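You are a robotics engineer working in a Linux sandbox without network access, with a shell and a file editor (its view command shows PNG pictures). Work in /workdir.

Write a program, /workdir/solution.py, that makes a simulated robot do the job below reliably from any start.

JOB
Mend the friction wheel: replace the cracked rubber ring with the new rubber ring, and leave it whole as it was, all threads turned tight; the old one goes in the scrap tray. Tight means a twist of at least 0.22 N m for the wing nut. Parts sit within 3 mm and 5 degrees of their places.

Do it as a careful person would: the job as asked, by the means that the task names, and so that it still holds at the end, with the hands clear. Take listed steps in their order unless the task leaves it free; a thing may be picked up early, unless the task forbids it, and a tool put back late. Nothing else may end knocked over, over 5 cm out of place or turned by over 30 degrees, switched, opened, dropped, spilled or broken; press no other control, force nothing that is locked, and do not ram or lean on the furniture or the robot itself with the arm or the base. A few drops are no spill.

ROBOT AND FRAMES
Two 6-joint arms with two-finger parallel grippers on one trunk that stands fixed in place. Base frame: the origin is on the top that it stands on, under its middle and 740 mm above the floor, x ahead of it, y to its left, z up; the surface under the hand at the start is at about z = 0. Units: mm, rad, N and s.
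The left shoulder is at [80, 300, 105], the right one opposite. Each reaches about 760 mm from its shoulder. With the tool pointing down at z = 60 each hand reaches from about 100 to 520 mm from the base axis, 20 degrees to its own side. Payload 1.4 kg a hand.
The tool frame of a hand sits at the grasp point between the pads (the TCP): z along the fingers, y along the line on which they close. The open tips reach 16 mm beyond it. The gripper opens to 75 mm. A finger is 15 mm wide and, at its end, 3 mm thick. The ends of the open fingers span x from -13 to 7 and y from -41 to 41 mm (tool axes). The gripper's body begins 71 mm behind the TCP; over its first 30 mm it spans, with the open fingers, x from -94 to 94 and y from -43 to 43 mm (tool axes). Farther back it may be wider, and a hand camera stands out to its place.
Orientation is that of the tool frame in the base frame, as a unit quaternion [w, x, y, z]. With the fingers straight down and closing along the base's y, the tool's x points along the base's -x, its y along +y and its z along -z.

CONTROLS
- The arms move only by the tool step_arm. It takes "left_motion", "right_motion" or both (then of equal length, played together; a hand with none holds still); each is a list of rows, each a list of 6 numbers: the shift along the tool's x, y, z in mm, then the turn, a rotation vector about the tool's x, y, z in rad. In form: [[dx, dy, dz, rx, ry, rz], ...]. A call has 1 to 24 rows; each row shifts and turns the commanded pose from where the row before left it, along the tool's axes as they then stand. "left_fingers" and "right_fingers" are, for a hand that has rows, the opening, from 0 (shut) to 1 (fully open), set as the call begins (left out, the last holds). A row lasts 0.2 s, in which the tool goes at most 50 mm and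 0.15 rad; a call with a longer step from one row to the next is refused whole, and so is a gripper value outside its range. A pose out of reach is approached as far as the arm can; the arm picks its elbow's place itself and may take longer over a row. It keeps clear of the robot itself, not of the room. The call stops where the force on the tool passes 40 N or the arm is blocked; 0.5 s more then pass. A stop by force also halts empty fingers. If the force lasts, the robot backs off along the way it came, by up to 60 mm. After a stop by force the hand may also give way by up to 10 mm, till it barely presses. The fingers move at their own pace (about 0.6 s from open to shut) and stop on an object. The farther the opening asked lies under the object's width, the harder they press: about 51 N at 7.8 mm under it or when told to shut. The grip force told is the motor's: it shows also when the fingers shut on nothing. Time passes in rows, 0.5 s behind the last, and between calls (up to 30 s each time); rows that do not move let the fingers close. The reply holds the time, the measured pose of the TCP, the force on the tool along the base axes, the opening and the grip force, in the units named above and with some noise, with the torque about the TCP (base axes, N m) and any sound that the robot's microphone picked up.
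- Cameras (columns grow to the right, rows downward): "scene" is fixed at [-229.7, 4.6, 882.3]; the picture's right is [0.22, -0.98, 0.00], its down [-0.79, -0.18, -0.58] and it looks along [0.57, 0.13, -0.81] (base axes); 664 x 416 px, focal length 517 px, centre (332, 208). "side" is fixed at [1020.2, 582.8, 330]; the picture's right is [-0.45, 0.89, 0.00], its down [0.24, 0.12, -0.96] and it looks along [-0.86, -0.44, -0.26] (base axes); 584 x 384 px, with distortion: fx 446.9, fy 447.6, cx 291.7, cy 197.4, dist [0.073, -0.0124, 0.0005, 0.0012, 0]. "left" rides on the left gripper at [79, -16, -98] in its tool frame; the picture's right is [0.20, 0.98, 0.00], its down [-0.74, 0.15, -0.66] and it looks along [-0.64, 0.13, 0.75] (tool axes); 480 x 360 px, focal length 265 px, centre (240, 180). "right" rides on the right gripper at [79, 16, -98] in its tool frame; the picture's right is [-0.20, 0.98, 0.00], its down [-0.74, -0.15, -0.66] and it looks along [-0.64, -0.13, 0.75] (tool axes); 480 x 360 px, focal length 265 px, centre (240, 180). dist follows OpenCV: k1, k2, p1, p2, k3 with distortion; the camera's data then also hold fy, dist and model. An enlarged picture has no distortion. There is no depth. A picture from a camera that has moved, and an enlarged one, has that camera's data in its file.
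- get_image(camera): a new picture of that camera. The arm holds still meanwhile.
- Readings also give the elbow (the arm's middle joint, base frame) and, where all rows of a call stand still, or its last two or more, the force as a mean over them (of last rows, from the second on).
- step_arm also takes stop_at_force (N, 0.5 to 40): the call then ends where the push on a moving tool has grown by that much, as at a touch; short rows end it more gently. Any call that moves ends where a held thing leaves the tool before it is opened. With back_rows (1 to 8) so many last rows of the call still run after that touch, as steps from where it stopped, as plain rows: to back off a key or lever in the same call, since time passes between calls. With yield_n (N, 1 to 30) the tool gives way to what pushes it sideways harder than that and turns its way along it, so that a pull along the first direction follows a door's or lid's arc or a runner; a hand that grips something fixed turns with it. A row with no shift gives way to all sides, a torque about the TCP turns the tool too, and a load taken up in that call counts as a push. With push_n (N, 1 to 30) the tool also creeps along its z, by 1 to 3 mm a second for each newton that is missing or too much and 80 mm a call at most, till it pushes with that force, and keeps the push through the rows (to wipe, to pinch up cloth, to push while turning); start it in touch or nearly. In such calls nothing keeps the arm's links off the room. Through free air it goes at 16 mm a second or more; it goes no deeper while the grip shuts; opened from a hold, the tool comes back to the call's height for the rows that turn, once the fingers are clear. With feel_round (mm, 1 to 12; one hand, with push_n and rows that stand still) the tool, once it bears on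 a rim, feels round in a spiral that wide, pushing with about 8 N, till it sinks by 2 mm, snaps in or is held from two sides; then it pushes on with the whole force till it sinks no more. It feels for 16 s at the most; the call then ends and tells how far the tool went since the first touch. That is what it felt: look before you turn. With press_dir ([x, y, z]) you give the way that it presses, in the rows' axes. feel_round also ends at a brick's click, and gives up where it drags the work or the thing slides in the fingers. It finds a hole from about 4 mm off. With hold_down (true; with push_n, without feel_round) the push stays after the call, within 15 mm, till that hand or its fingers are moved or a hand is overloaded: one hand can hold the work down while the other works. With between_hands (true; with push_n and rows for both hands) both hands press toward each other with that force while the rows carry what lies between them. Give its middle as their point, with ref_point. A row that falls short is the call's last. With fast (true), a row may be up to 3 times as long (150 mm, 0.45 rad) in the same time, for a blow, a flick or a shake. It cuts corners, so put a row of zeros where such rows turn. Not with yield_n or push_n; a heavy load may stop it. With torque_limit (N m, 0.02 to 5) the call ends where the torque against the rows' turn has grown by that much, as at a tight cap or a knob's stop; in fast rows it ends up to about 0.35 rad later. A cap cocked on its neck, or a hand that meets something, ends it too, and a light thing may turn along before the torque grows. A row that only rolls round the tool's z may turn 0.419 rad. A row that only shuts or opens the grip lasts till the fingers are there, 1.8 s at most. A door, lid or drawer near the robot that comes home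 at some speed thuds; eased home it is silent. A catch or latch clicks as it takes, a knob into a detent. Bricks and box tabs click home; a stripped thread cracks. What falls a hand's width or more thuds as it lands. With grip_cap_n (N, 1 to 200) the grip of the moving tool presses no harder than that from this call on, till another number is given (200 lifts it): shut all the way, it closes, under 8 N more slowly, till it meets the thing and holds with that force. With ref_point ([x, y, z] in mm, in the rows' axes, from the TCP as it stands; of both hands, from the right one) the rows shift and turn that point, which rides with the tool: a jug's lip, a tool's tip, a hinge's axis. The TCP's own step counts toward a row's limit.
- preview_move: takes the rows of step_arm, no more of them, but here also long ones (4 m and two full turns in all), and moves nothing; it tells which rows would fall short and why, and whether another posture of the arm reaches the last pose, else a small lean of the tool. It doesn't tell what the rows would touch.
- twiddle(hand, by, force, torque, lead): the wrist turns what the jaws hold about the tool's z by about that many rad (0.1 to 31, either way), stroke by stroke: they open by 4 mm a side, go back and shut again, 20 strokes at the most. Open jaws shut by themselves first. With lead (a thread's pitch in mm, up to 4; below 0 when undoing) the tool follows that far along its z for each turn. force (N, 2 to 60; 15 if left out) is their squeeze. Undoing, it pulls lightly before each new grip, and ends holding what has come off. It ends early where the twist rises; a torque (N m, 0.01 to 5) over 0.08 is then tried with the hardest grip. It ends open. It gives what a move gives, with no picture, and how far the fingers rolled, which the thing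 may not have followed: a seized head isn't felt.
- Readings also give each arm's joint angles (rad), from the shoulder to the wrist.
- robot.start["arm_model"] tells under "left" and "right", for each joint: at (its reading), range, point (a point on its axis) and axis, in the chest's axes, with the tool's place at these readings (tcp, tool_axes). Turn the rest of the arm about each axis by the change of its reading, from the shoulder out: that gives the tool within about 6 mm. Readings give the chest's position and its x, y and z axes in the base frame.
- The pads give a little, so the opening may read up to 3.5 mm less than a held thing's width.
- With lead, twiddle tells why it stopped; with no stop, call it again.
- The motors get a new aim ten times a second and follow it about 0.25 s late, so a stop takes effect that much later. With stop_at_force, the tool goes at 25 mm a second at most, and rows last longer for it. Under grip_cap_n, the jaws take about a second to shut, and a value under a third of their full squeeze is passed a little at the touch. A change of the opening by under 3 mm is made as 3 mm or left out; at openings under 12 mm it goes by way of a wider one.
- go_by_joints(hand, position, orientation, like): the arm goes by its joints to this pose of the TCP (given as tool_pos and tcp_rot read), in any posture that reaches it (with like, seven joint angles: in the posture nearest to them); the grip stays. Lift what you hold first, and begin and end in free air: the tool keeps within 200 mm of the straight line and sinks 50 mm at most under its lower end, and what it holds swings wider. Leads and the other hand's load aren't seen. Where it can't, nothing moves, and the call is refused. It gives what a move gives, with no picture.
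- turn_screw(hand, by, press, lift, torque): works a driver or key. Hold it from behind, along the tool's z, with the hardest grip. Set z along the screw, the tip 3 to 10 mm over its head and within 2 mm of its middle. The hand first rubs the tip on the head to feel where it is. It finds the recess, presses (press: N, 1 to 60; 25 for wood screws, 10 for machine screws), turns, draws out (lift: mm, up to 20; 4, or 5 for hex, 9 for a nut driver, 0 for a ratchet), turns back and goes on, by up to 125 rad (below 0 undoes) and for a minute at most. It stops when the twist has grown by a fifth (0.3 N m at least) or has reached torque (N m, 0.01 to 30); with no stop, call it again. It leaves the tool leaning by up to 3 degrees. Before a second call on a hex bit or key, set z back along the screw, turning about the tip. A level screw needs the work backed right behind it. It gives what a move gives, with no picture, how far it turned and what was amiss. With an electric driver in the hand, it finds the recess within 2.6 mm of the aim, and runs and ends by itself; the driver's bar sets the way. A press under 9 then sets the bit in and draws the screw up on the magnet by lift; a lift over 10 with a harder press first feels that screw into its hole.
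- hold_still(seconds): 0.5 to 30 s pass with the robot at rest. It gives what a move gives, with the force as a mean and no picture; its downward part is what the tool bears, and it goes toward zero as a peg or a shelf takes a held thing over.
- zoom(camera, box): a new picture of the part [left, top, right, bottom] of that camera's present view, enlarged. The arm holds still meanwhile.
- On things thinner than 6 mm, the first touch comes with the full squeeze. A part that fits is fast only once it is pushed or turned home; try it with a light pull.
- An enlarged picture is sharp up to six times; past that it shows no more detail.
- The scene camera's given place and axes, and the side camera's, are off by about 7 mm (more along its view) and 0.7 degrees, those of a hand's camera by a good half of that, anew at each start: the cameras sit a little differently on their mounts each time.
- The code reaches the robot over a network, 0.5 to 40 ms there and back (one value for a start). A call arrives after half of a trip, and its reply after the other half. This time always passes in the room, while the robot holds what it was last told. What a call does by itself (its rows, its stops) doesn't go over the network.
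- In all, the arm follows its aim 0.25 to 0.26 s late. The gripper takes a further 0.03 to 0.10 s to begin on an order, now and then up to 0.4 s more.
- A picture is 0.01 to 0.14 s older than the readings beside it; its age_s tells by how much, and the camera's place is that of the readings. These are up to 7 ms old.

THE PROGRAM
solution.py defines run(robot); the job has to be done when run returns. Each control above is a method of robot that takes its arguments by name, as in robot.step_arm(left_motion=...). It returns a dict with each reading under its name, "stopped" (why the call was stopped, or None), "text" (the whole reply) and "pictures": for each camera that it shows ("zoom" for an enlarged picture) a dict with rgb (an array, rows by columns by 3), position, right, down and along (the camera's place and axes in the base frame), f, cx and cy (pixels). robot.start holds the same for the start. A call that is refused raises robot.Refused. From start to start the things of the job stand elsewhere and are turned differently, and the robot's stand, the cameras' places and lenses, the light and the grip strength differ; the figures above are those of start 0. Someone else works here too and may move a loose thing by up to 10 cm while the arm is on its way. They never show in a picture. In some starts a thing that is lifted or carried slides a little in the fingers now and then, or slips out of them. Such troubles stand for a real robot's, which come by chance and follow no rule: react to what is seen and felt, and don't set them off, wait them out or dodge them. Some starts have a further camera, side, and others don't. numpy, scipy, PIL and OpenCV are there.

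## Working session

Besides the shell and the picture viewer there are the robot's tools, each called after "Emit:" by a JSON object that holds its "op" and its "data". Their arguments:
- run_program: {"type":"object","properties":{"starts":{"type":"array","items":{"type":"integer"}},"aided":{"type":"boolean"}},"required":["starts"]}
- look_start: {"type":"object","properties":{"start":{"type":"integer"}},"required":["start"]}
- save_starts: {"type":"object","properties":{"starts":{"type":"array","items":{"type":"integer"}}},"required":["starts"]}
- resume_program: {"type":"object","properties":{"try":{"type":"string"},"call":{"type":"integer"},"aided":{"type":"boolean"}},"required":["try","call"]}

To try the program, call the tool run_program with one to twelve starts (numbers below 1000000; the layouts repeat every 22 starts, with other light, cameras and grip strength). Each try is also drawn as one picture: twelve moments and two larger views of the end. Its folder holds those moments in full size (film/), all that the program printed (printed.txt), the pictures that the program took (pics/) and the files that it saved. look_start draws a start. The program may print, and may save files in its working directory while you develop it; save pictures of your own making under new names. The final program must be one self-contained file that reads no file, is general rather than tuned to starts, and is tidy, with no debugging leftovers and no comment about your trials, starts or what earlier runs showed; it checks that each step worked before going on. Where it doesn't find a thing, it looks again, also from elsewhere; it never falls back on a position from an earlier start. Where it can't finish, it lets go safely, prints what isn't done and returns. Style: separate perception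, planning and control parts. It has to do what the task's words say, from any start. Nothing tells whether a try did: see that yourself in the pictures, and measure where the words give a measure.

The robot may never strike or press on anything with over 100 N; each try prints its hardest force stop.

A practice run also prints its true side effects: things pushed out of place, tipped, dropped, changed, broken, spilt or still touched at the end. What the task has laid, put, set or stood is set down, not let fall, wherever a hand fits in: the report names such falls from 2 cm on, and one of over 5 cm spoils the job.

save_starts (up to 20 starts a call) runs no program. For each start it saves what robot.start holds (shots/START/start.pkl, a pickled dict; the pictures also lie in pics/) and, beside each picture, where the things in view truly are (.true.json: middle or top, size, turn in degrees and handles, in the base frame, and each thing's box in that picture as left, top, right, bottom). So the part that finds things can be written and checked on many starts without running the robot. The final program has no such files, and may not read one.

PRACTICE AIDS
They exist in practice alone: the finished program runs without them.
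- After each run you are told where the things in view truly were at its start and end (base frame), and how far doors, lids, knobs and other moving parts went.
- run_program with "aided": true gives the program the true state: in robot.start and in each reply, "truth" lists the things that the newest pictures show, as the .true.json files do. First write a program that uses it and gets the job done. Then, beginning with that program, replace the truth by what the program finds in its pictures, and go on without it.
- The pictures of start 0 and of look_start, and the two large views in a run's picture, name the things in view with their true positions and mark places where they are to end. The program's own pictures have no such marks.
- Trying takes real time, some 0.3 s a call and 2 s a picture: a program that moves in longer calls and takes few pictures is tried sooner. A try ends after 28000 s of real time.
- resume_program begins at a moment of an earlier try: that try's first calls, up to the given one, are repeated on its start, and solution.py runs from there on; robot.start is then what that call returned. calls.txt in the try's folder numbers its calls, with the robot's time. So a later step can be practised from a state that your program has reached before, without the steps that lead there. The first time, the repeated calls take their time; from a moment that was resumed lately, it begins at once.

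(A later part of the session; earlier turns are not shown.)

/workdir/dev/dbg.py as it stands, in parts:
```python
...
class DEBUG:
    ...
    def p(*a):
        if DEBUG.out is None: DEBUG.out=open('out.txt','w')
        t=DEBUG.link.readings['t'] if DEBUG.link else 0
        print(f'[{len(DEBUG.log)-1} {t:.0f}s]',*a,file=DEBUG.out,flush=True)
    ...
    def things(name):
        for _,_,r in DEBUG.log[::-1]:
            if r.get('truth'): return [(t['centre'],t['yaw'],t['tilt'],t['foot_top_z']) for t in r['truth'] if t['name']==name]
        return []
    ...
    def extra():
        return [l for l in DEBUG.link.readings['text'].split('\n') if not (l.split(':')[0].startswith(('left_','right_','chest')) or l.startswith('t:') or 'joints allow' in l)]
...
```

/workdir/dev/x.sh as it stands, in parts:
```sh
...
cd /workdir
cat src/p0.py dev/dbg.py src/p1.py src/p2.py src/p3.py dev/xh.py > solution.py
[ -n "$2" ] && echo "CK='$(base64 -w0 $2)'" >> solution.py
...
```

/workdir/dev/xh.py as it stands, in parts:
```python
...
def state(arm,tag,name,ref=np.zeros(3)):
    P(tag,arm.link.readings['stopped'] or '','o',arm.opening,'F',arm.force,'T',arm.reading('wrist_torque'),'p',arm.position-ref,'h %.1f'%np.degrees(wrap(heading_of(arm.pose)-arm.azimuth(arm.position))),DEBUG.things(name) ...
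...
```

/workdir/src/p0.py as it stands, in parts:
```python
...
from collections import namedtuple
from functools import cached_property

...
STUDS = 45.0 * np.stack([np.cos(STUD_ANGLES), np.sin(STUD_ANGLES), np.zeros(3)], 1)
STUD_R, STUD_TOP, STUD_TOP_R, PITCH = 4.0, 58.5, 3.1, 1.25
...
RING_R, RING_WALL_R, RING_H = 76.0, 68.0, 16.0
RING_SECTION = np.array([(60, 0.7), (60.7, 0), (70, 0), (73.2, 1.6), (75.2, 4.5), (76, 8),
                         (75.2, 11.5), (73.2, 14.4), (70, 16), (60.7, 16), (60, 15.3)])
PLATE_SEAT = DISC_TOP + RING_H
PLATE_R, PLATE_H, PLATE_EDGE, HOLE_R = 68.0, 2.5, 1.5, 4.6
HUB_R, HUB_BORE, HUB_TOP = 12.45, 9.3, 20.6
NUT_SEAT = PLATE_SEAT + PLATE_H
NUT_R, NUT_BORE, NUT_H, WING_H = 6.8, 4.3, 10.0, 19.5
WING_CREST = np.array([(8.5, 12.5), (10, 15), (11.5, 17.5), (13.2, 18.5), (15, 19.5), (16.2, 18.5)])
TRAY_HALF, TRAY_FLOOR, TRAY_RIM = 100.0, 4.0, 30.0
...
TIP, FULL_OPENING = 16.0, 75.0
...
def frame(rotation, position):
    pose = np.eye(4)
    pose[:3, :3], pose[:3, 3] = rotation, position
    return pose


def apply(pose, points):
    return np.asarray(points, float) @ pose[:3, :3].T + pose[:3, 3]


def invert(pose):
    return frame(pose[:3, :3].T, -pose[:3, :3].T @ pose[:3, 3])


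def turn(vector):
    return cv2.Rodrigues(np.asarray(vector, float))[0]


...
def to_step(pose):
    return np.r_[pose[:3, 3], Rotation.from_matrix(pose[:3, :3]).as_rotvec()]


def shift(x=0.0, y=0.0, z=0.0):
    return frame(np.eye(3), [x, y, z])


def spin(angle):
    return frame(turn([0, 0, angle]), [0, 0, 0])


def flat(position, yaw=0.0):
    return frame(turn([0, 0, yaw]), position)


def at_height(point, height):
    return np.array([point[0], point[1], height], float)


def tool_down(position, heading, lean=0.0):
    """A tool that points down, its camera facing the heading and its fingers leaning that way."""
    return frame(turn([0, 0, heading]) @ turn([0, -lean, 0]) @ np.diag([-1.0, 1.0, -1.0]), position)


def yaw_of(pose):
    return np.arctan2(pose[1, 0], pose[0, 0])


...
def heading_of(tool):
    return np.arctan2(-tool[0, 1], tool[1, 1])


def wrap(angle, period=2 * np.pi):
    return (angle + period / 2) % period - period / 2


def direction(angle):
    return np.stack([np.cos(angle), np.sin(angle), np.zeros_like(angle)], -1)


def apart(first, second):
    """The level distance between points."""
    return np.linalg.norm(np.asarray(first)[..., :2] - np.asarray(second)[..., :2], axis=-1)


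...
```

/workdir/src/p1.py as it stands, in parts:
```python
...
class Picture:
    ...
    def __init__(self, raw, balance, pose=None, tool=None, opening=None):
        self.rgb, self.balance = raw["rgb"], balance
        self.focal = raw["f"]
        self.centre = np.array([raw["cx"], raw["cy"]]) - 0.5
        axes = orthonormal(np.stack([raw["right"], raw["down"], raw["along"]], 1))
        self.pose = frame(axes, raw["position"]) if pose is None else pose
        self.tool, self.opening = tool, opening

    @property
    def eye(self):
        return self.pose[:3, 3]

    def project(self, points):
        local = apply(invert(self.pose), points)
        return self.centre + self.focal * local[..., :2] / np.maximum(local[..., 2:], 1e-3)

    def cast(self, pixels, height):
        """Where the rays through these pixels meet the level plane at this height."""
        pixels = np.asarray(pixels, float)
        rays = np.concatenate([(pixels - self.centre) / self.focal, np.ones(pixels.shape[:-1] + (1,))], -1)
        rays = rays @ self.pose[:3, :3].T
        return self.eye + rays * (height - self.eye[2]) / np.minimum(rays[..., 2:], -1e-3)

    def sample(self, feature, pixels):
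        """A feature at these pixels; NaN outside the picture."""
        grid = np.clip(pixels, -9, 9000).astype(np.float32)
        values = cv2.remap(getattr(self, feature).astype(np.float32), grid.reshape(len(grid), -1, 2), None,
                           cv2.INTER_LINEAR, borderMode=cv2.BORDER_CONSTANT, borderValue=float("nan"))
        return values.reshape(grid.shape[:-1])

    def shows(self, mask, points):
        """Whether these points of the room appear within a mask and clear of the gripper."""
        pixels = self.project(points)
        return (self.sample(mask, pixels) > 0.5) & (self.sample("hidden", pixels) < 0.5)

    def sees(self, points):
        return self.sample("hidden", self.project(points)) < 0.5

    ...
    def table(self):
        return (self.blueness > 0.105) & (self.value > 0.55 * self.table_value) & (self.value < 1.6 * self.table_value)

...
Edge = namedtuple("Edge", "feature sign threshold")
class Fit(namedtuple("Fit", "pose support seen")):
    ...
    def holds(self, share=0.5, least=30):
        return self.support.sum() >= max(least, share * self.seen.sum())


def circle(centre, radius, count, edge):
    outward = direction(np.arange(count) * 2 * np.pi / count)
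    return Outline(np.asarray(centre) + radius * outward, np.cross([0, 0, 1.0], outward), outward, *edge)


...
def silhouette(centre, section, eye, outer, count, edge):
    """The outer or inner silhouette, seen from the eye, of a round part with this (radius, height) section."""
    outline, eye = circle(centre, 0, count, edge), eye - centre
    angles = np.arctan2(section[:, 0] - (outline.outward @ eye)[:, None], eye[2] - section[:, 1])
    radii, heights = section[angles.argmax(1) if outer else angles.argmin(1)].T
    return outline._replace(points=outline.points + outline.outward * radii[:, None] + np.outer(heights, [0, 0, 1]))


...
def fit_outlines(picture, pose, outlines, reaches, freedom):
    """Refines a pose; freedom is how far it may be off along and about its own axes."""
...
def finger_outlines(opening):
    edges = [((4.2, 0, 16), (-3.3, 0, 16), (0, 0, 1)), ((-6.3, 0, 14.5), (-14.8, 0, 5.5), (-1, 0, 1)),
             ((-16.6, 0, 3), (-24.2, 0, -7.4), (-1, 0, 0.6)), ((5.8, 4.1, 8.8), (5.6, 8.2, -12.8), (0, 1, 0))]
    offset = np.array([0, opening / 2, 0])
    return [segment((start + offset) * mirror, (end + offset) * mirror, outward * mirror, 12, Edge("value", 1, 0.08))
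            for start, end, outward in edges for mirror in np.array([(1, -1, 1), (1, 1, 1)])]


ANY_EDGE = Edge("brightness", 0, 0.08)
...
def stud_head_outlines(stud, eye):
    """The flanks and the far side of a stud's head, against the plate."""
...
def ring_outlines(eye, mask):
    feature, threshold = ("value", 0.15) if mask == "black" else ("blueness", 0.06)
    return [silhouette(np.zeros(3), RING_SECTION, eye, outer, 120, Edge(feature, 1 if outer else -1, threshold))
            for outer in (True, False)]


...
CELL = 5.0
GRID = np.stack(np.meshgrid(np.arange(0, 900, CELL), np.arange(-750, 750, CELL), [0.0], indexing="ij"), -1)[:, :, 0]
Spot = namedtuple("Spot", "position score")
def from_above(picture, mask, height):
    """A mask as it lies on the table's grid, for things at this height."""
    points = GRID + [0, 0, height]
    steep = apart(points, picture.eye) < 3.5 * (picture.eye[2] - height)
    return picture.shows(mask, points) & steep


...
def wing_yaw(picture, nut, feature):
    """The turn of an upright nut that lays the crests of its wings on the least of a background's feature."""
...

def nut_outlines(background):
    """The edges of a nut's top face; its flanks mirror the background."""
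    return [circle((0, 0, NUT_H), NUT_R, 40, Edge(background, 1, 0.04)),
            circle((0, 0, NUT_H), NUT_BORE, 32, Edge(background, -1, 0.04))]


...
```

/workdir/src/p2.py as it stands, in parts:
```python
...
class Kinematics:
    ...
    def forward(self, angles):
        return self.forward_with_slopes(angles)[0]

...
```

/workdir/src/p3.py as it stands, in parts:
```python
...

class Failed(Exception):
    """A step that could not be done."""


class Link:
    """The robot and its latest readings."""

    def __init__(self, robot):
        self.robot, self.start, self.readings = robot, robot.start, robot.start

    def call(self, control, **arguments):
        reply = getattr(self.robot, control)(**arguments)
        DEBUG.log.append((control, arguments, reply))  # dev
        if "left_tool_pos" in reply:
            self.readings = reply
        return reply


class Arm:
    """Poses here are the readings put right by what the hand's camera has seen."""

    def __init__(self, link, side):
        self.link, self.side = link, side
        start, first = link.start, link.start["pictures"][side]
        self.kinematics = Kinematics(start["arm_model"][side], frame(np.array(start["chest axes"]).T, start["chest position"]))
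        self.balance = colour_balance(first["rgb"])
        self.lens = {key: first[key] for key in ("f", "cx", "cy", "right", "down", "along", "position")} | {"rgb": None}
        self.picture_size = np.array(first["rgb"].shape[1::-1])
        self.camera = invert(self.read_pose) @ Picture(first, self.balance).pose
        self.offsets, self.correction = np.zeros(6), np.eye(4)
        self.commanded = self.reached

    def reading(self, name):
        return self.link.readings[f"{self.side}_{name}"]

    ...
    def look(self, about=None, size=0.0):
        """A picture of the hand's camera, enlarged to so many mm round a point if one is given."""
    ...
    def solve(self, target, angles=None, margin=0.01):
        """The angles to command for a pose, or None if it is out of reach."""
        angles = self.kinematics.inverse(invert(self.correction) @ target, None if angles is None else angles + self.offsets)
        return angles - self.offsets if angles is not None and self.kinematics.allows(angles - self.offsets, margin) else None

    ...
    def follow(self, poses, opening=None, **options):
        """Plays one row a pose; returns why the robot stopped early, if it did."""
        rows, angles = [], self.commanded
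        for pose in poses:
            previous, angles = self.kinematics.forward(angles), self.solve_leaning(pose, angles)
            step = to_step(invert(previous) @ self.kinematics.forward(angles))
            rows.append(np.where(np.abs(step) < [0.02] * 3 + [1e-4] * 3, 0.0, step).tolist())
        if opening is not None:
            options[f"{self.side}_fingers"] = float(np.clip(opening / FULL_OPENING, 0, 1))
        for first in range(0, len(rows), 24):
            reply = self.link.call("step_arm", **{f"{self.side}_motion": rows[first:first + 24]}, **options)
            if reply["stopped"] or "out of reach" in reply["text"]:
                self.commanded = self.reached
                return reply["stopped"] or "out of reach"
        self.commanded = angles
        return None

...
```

View /workdir/dev/a.png

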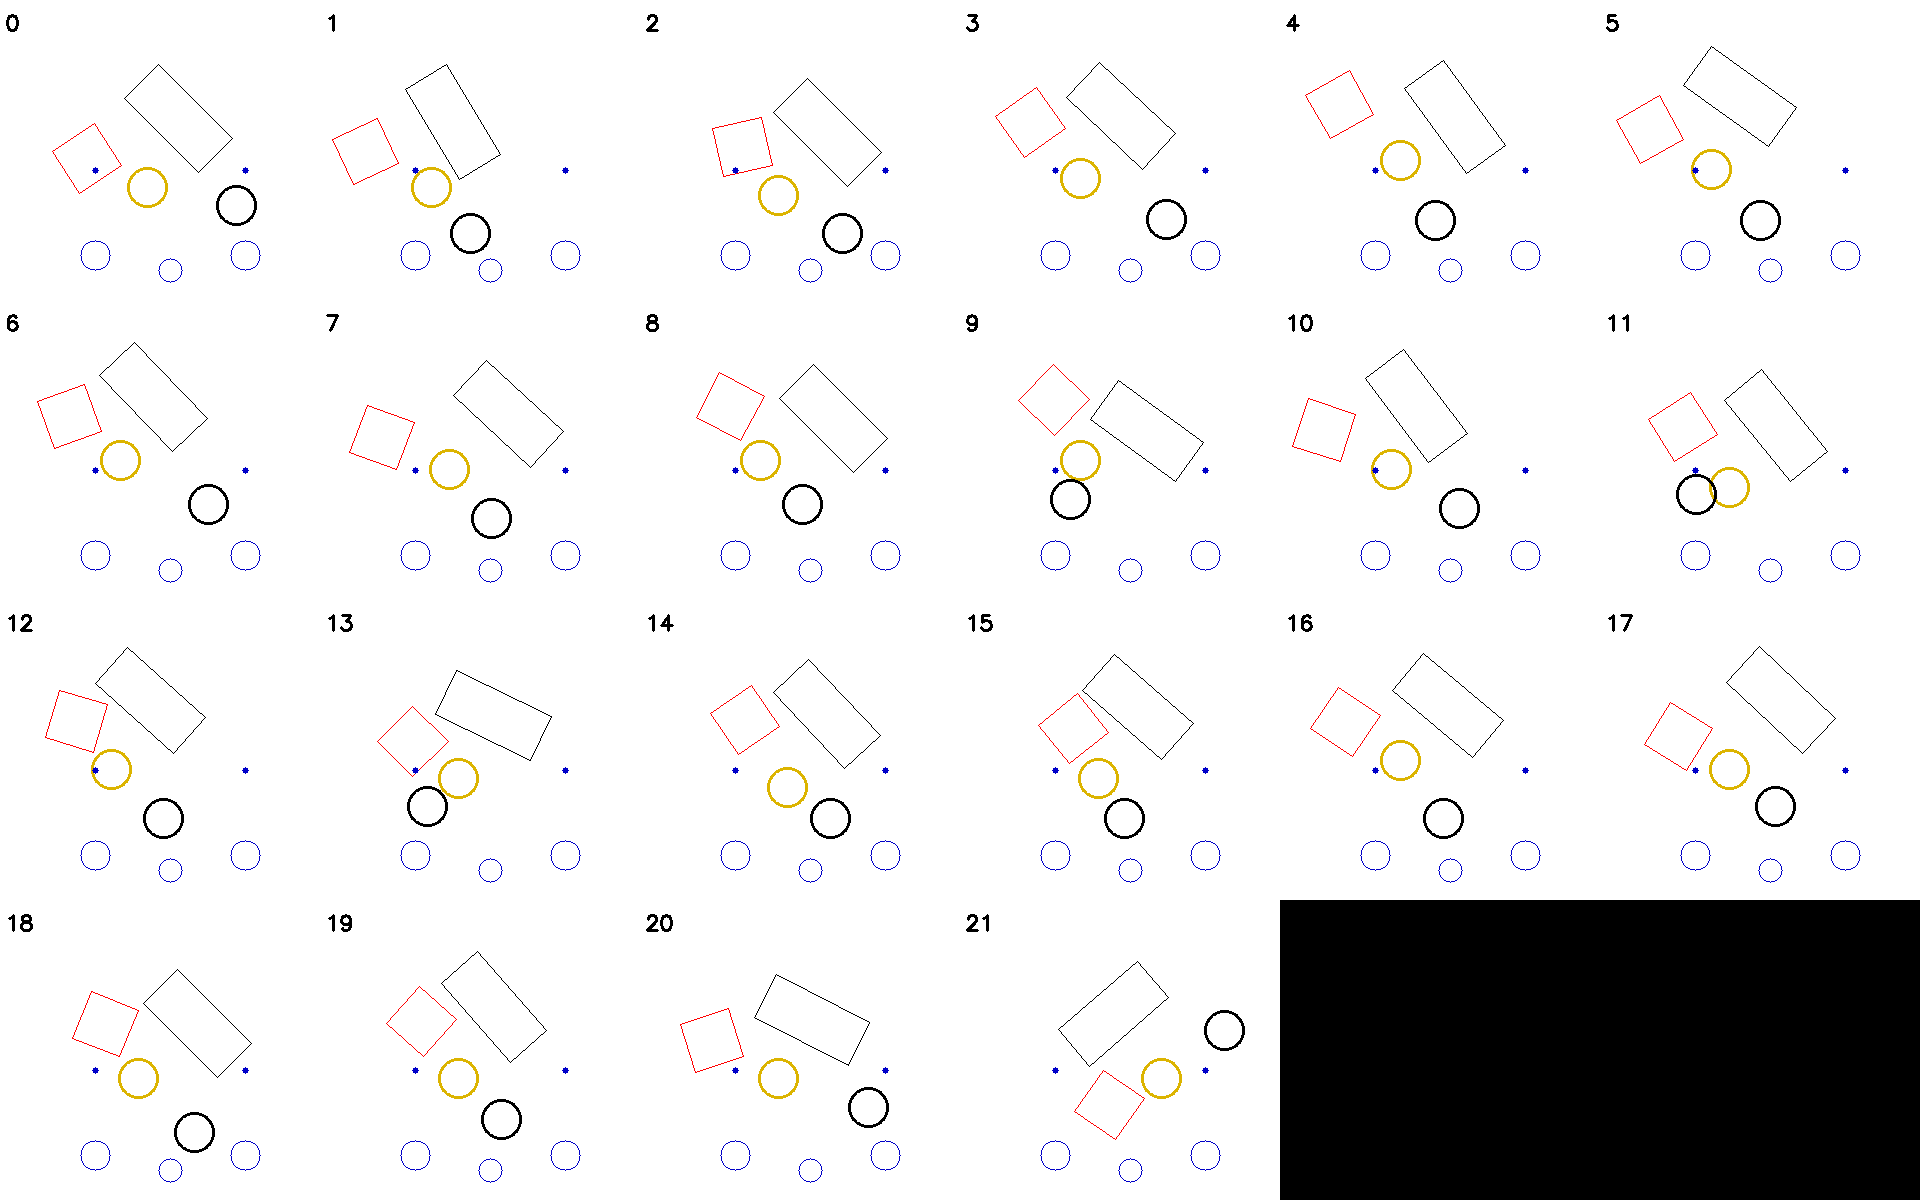

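```bash
cd /workdir && python3 - <<'E'
s=open('src/p0.py').read()
s=s.replace("NUT_R, NUT_BORE, NUT_H, WING_H = 6.8, 4.3, 10.0, 19.5","NUT_R, NUT_BORE, NUT_H, WING_R = 6.75, 4.3, 10.0, 18.0")
s=s.replace("PLATE_R, PLATE_H, PLATE_EDGE, HOLE_R = 68.0, 2.5, 1.5, 4.6","PLATE_R, PLATE_H, PLATE_EDGE, HOLE_R = 68.0, 2.5, 1.5, 4.7")
s=s.replace("from functools import cached_property","from functools import cached_property, partial")
s=s.replace('''def tool_down(''','''def facing(pose, yaw):
    """This pose turned about its own z to a yaw."""
    return pose @ spin(yaw - yaw_of(pose))


def tool_down(''')
open('src/p0.py','w').write(s)
s=open('src/p1.py').read()
s=s.replace('''    feature, threshold = ("value", 0.15) if mask == "black" else ("blueness", 0.06)
    return [silhouette(np.zeros(3), RING_SECTION, eye, outer, 120, Edge(feature, 1 if outer else -1, threshold))
            for outer in (True, False)]''','''    edges = [Edge("value", 1, 0.15), Edge("value", -1, 0.15)] if mask == "black" else [Edge("blueness", 0, 0.06)] * 2
    return [silhouette(np.zeros(3), RING_SECTION, eye, outer, 120, edge) for outer, edge in zip((True, False), edges)]''')
a=s.index('def nut_outlines(background):')
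s=s[:a]+'''def nut_outlines(outer=ANY_EDGE, inner=ANY_EDGE):
    """The edges of a nut's top face; its flanks mirror what is round it."""
    return [circle((0, 0, NUT_H), NUT_R, 60, outer), circle((0, 0, NUT_H), NUT_BORE, 40, inner)]


def spot_nut(picture, near, within, but=()):
    """The upright nut on the table that shows best within so far of a place: a grey top round a bore."""
    steps = np.arange(-within - 30, within + 30, 0.7)
    points = np.stack(np.meshgrid(near[0] + steps, near[1] + steps, [near[2] + NUT_H], indexing="ij"), -1)[:, :, 0]
    seen = picture.sees(points)
    grey = np.nan_to_num(np.clip(1 - picture.sample("blueness", picture.project(points)) / 0.15, 0, 1)) * seen
    clutter = seen & ~picture.shows("table", points)
    radius = np.hypot(*np.meshgrid(*[np.arange(-40, 41) * 0.7] * 2))

    def mean(image, inner, outer):
        band = ((radius >= inner) & (radius < outer)).astype(np.float32)
        return cv2.filter2D(image.astype(np.float32), -1, band / band.sum())

    scores = mean(grey, NUT_BORE + 0.5, NUT_R - 0.5) - mean(grey, NUT_R + 1, NUT_R + 4) - 2 * mean(clutter, 20, 28)
    scores *= (apart(points, near) < within) * mean(seen, 0, NUT_R + 4)
    for other in but:
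        scores *= apart(points, other) > WING_R
    best = np.unravel_index(scores.argmax(), scores.shape)
    return Spot(at_height(points[best], near[2]), scores[best])


def find_nut(picture, near, within, but=()):
    """A nut standing on the table, with x along its wings."""
    spot = spot_nut(picture, near, within, but)
    if spot.score < 0.3:
        return None
    outlines = nut_outlines(Edge("blueness", 1, 0.04), Edge("blueness", -1, 0.04))
    fit = fit_outlines(picture, flat(spot.position), outlines, [5, 3, 2], [2, 2, 1, 0, 0, 0])
    return fit.pose @ spin(wing_yaw(picture, fit.pose, "blueness")) if fit.holds(0.35, 25) else None


def fit_held_nut(picture, pose):
    """A nut between the fingers, which fix its place along y."""
    pose = fit_outlines(picture, pose, nut_outlines(), [30, 15, 6], [3, 0.3, 2, 0, 0, 0]).pose
    fit = fit_outlines(picture, pose, nut_outlines(), [5, 2], [2, 0.3, 2, 0, 0.05, 0])
    return fit.pose if fit.holds(0.45, 30) else None


def fit_stud(picture, stud):
    """The place of a bare stud that stands out of the plate."""
    outlines = stud_head_outlines(np.zeros(3), picture.eye - stud)
    fit = fit_outlines(picture, flat(stud), outlines, [picture.focal / 50, picture.focal / 150 + 1, 2], [2, 2, 0, 0, 0, 0])
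    return fit.pose[:3, 3] if fit.holds(0.55, 20) else None


# For each large thing: how it is spotted from afar, and how its pose is found from nearby.
Finder = namedtuple("Finder", "spot find")
RING_MASKS = {"old ring": "brown", "new ring": "black"}
FINDERS = {"wheel": Finder(spot_wheel, find_wheel), "plate": Finder(spot_plate, find_plate), "tray": Finder(spot_tray, find_tray),
           **{name: Finder(partial(spot_ring, mask=mask), partial(find_ring, mask=mask)) for name, mask in RING_MASKS.items()}}
'''
open('src/p1.py','w').write(s)
E
cat >> src/p2.py <<'E'


def straight_path(kinematics, start, target, pivot, pace, swing):
    """Tool poses that take a point of the tool along a straight line and keep the wrist within its range."""
    ends = np.array([apply(start, pivot), apply(target, pivot)])
    rolls = [wrap(heading_of(pose) - kinematics.azimuth(end)) for pose, end in zip((start, target), ends)]
    leans = [spin(-heading_of(pose)) @ pose for pose in (start, target)]
    tilt = to_step(invert(leans[0]) @ leans[1])[3:]

    def pose_at(part):
        point = ends[0] + part * (ends[1] - ends[0])
        heading = kinematics.azimuth(point) + rolls[0] + part * (rolls[1] - rolls[0])
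        rotation = turn([0, 0, heading]) @ leans[0][:3, :3] @ turn(part * tilt)
        return frame(rotation, point - rotation @ pivot)

    samples = [pose_at(part) for part in np.linspace(0, 1, 9)]
    steps = np.array([to_step(invert(first) @ second) for first, second in zip(samples, samples[1:])])
    longest = max(np.linalg.norm(steps[:, :3], axis=1).max() / pace, np.linalg.norm(steps[:, 3:], axis=1).max() / swing)
    count = max(1, int(np.ceil(8 * longest - 0.01)))
    return [pose_at(part / count) for part in range(1, count + 1)]


def viewpoint(kinematics, place, height=115.0):
    """A tool pose whose camera sees a place clear of the fingers."""
    azimuth = kinematics.azimuth(place)
    lean = np.clip((apart(place, kinematics.shoulder) - 400) / 500, 0, 0.45)
    tool = tool_down([0, 0, height], azimuth, lean)
    eye = apply(tool, [79, 0, -98])
    return shift(*at_height(place - eye - eye[2] * np.tan(0.44 + lean) * direction(azimuth), 0)) @ tool


# --------------------------------------------------------------------------------------
# Planning: room on the table, and grasps
# --------------------------------------------------------------------------------------

NUTS = ["nut 1", "nut 2", "nut 3"]
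RADII = {"wheel": RING_R, "old ring": RING_R, "new ring": RING_R, "plate": PLATE_R, **dict.fromkeys(NUTS, WING_R)}
HAND_POINTS, HAND_R = np.array([(55, 0, -85), (-55, 0, -85), (-45, 0, -200)]), 50.0
GRIP_HEIGHT = TIP + 3


class Table:
    """The known things, and the cells of the grid that are seen to hold nothing tall."""

    def __init__(self):
        self.things = {}
        self.low = np.zeros(GRID.shape[:2], bool)

    def note(self, picture):
        self.low |= from_above(picture, "table", 0)

    def place(self, name, pose):
        self.things[name] = pose
        self.low |= self.distance(name, GRID) < 25

    def position(self, name):
        return self.things[name][:3, 3]

    def distance(self, name, points):
        if name == "tray":
            return np.abs(apply(invert(self.things[name]), points)[..., :2]).max(-1) - TRAY_HALF
        return apart(points, self.position(name)) - RADII[name]

    def room(self, points, but):
        """How far these points are from the known things."""
        return np.min([self.distance(name, points) for name in self.things if name not in but], 0)

    def headroom(self):
        """For each cell, how far it is from anything that may be tall."""
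        low = cv2.morphologyEx(self.low.astype(np.uint8), cv2.MORPH_CLOSE, np.ones((5, 5), np.uint8))
        return CELL * cv2.distanceTransform(low, cv2.DIST_L2, 5)

    def parking_place(self, name, near, shoulders, reach=370.0):
        """The free place for a thing that lies nearest to a point and within reach of these shoulders."""
        free = (self.room(GRID, [name]) > RADII[name] + 37) & (self.headroom() > 125)
        for shoulder in shoulders:
            free &= (apart(GRID, shoulder) > 200) & (apart(GRID, shoulder) < reach)
        return GRID[free][apart(GRID[free], near).argmin()] if free.any() else None


def cells(points):
    indices = np.round((np.asarray(points) - GRID[0, 0])[..., :2] / CELL).astype(int)
    return tuple(np.clip(indices, 0, np.array(GRID.shape[:2]) - 1).T)


def grip_from_above(part, heading, height=GRIP_HEIGHT):
    """The tool pose that is square on a nut or on the plate's hub."""
    return facing(part, heading) @ tool_down([0, 0, height], 0.0)


def ring_in_hand(lean, side):
    """A ring's pose in the tool's frame when its wall is gripped on this side."""
    tool = tool_down(np.zeros(3), 0.0, lean)
    return invert(shift(*([0, side * RING_WALL_R, RING_H / 2 + 1] - 10 * tool[:3, 2])) @ tool)


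Choice = namedtuple("Choice", "cost pose")


def best_ring_turn(arm, table, name, place, held):
    """Of the turns of a held ring at a place, the reachable one that leaves the hand the most room."""
    headroom, wheel, choices = table.headroom(), table.things["wheel"], []
    beneath = [other for other in ("wheel", "tray") if other in table.things and table.distance(other, place[:3, 3]) < -40]
    for roll in np.radians(np.arange(-90, 91, 10)):
        pose = facing(place, arm.azimuth(place[:3, 3]) + roll)
        tool = pose @ invert(held)
        if "wheel" in beneath and apart(apply(wheel, STUDS), apply(tool, [0, 0, 10])).min() < 42:
            continue
        fingers = apply(tool, [(x, y, z) for y in (-20, 20) for x, z in ((0, 14), (-30, -20))])
        crowding = np.clip(25 - table.room(fingers, [name] + beneath), 0, None).max() if "wheel" not in beneath else 0
        overhead = np.clip(HAND_R + 50 - headroom[cells(apply(tool, HAND_POINTS))], 0, None).mean()
        choices.append(Choice(10 * abs(roll) + 4 * crowding + overhead, pose))
    for choice in sorted(choices, key=lambda choice: choice.cost):
        if all(arm.solve(shift(z=rise) @ choice.pose @ invert(held), margin=0.03) is not None for rise in (45, -8)):
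            return choice
    return Choice(np.inf, None)


def plan_ring_move(arm, table, name, source, target):
    """The grasp that suits both places best, with the ring's turn at the source; None if there is none."""
    best_cost, best = np.inf, None
    for lean in (0.0, 0.15, 0.3, 0.45, 0.55, 0.65, 0.72):
        for side in (-1, 1):
            held = ring_in_hand(lean, side)
            if 40 * lean < best_cost:
                pick, put = (best_ring_turn(arm, table, name, place, held) for place in (source, target))
                if 40 * lean + pick.cost + put.cost < best_cost:
                    best_cost, best = 40 * lean + pick.cost + put.cost, (held, pick.pose)
                    DEBUG.plan = (lean, side, round(pick.cost), round(put.cost))  # dev
    return best
E
python3 - <<'E'
s=open('/workdir/src/p3.py').read()
s=s.replace('''class Link:''','''class Slipped(Exception):
    """The thing in the hand has left it."""


class Link:''')
s=s.replace('''        self.commanded = self.reached

    def reading''','''        self.commanded = self.reached
        self.load = None

    def reading''')
s=s.replace('''    """Poses here are the readings put right by what the hand's camera has seen."""
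''','''    """Poses here are the readings put right by what the hand's camera has seen.

    While the hand carries a thing, load is that thing's pose in the tool's frame.
    """
''')
s=s.replace('''    @property
    def force(self):
        return np.array(self.reading("contact_force"))
''','''    @property
    def twist(self):
        """The torque that resists a clockwise turn."""
        return self.reading("wrist_torque")[2]

    @property
    def force(self):  # dev
        return np.array(self.reading("contact_force"))  # dev
''')
a=s.index('        for first in range(0, len(rows), 24):')
s=s[:a]+'''        stopped = None
        for first in range(0, len(rows), 24):
            reply = self.link.call("step_arm", **{f"{self.side}_motion": rows[first:first + 24]}, **options)
            stopped = reply["stopped"] or ("out of reach" if "out of reach" in reply["text"] else None)
            if DEBUG.extra() and 'torque grew' not in (stopped or ''): DEBUG.p('TEXT', DEBUG.extra(), self.opening)  # dev
            if stopped:
                break
        self.commanded = self.reached if stopped else angles
        if self.load is not None and self.opening < EMPTY_OPENING:
            self.load = None
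            raise Slipped
        return stopped

    def line(self, start, target, pace=30.0, swing=0.12):
        pivot = np.zeros(3) if self.load is None else self.load[:3, 3]
        return straight_path(self.kinematics, start, target, pivot, pace, swing)

    def move(self, target, pace=30.0, rest=1, swing=0.12, **options):
        return self.follow(self.line(self.aim, target, pace, swing) + [target] * rest, **options)

    def trim(self, gain=0.6):
        """In free air, takes the lag of the soft joints into the next command."""
        self.commanded = self.commanded + gain * (self.reached - self.commanded)

    def settle(self, target, tolerance=0.7, tries=4):
        gain = 0.8
        for _ in range(tries):
            before = self.position
            if np.linalg.norm(before - target[:3, 3]) < tolerance:
                return
            self.trim(gain)
            self.move(target, rest=0)
            gain = 1.5 if np.linalg.norm(self.position - before) < 0.4 else 0.8

    def rise(self, height=TRAVEL_HEIGHT):
        if self.position[2] < height - 5:
            self.move(shift(z=height - self.aim[2, 3]) @ self.aim, pace=15)
            self.trim()

    def travel(self, target, opening=None):
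        """Goes up, across and down to a pose in free air."""
        self.rise()
        above = shift(z=max(0, TRAVEL_HEIGHT - target[2, 3])) @ target
        poses = self.line(self.aim, above) + [above]
        if target[2, 3] < TRAVEL_HEIGHT:
            poses += self.line(above, target, 20) + [target]
        stopped = self.follow(poses, opening)
        if stopped:
            raise Blocked(stopped)
        self.trim()

    def lower(self, target, beyond=20.0):
        """Goes down on a pose until something bears the tool; returns how far above the pose that was."""
        heights, aim = [self.position[2]], target
        for height in np.arange(self.aim[2, 3] - target[2, 3], -beyond, -3.5)[1:]:
            aim = shift(*at_height(target[:3, 3] - self.position, 0) / 2) @ aim
            self.move(shift(z=height) @ aim, rest=0)
            heights.append(self.position[2])
            if len(heights) > 3 and heights[-3] - heights[-1] < 1.5:
                return heights[-1] - target[2, 3]
        return -np.inf

    def grasp(self, part, width):
        """Shuts the fingers on a thing that lies at this pose; tells whether they met its width."""
        self.follow([self.aim] * 3, opening=0)
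        if abs(self.opening - width) < 3.5:
            self.load = invert(self.pose) @ part
        return self.load is not None

    def release(self, opening):
        self.load = None
        self.follow([self.aim] * 2, opening)
        self.commanded = self.reached

    def retreat(self):
        """Draws the hand back, high above its own side of the table."""
        self.travel(tool_down(self.kinematics.shoulder + [200, 0, 130], 0.0))
        self.travel(tool_down(self.kinematics.shoulder + [200, 0, 260], 0.0, 0.6))

    def calibrate_camera(self):
        """Finds where the camera sits on the hand from its view of the fingers."""
        for azimuth in np.array([0.0, 0.45, 0.9]) * -np.sign(self.kinematics.shoulder[1]):
            self.travel(tool_down(self.kinematics.shoulder + 205 * direction(azimuth) + [0, 0, 120], azimuth), FULL_OPENING)
            picture = self.look(self.position, 42)
            picture.opening = None
            fit = fit_outlines(picture, self.pose, finger_outlines(self.opening), [24, 14, 8, 4, 2], [6] * 3 + [0.002] * 3)
            DEBUG.p('camera', fit.support, fit.seen, (invert(fit.pose) @ picture.pose)[:3, 3])  # dev
            if fit.holds(0.6) and fit.support.min() >= 3:
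                self.camera = invert(fit.pose) @ picture.pose
                return
        raise Failed(f"the {self.side} camera shows its fingers too poorly")

    def calibrate_joints(self, sightings, wheel):
        """Finds the joints' offsets that make all sightings show one level wheel; returns its pose."""
        camera = self.camera

        def unpack(x):
            place = flat(at_height(wheel[:3, 3], 0) + x[6:9] * [10, 10, 2], yaw_of(wheel) + x[9] * 0.1)
            return x[:6] * 0.05, place, frame(turn(x[10:] * 0.007), np.zeros(3)) @ camera

        def misfit(x):
            offsets, place, mount = unpack(x)
            errors = [to_step(invert(self.kinematics.forward(angles + offsets)) @ place @ invert(mount @ seen))
                      for angles, seen in sightings]
            return np.r_[(np.array(errors) / [0.5, 0.5, 0.5, 0.004, 0.004, 0.004]).ravel(), x]

        result = least_squares(misfit, np.zeros(13), loss="soft_l1", f_scale=2.0)
        self.offsets, place, self.camera = unpack(result.x)
        self.correction = shift(z=-place[2, 3])
        DEBUG.p('offsets', np.degrees(self.offsets), place[:3, 3], np.degrees(yaw_of(place)), 'rms', result.fun[:-13].reshape(-1, 6).std(0))  # dev
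        return self.correction @ place


# --------------------------------------------------------------------------------------
# Control: turning a wing nut on its stud
# --------------------------------------------------------------------------------------

NUT_WIDTH, NUT_OPENING = 14.7, 30.0
ROLL_LIMIT = np.radians(110)
TIGHT_TWIST = 0.52


class Wrench:
    """Works a nut in half turns. Rolls count from the arm's azimuth, heights are those of the nut's underside."""

    def __init__(self, arm, stud, height):
        self.arm, self.stud, self.height = arm, stud, height
        self.azimuth = arm.azimuth(stud)

    @property
    def roll(self):
        return wrap(heading_of(self.arm.aim) - self.azimuth)

    def grip(self, roll, rise=0.0):
        return grip_from_above(flat(self.stud + [0, 0, self.height + rise]), self.azimuth + roll)

    def regrip(self, roll):
        """Lets go, rolls over the wings and comes down beside them."""
        above, turned, down = self.grip(self.roll, 20), self.grip(roll, 20), self.grip(roll)
        poses = [self.arm.aim, above] + self.arm.line(above, turned, swing=0.4) + [self.grip(roll, 10), down, down]
        self.arm.follow(poses, NUT_OPENING, fast=True)
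        self.arm.trim()

    def stroke(self, roll, swing, pull=0.0, **options):
        """Shuts the fingers and turns, following the thread, with a pull at the end if one is asked."""
        start = self.grip(self.roll)
        self.height = max(NUT_SEAT, self.height + PITCH * (roll - self.roll) / (2 * np.pi))
        poses = [self.arm.aim] * 2 + self.arm.line(start, self.grip(roll), swing=swing) + [self.grip(roll, pull)] * bool(pull)
        stopped = self.arm.follow(poses, 0, fast=True, **options)
        DEBUG.state(self.arm, 'stroke %.1f' % self.height, self.stud + [0, 0, self.height + GRIP_HEIGHT], quiet=True)  # dev
        if self.arm.opening < EMPTY_OPENING:
            raise Slipped
        return stopped

    def undo(self):
        """From an open hand beside the wings, turns until the nut comes away in the fingers."""
        self.stroke(ROLL_LIMIT, 0.14)
        for _ in range(30):
            self.regrip(-np.pi / 2)
            rest = self.arm.position[2]
            self.stroke(np.pi / 2, 0.38, pull=10)
            if self.arm.position[2] > rest + 4:
                self.arm.load = invert(self.grip(0.0)) @ flat(self.stud + [0, 0, self.height], self.azimuth)
                return
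        raise Failed("a nut doesn't come off")

    def tighten(self):
        """Turns a started nut down until it resists; returns by how much."""
        turned, resisting = 0.0, False
        for _ in range(80):
            if self.roll < (-ROLL_LIMIT if resisting else 0.05 - np.pi / 2):
                self.regrip(self.roll + np.pi)
            start = self.roll
            if resisting:
                self.stroke(start - 0.06, 0.14)
                if self.arm.twist > TIGHT_TWIST:
                    return turned
                resisting = self.arm.twist > 0.18
            else:
                resisting = bool(self.stroke(-np.pi / 2, 0.3, torque_limit=0.22)) or self.arm.twist > 0.18
            turned += start - self.roll
        raise Failed("a nut doesn't get tight")
'''
s=s.replace('''class Slipped(Exception):''','''class Blocked(Failed):
    """A move through free air that the robot cut short."""


class Slipped(Exception):''')
s=s.replace('''class Failed(Exception):''','''TRAVEL_HEIGHT = 100.0
EMPTY_OPENING = 6.0


class Failed(Exception):''')
open('/workdir/src/p3.py','w').write(s)
E
```

```text
(no output)
```

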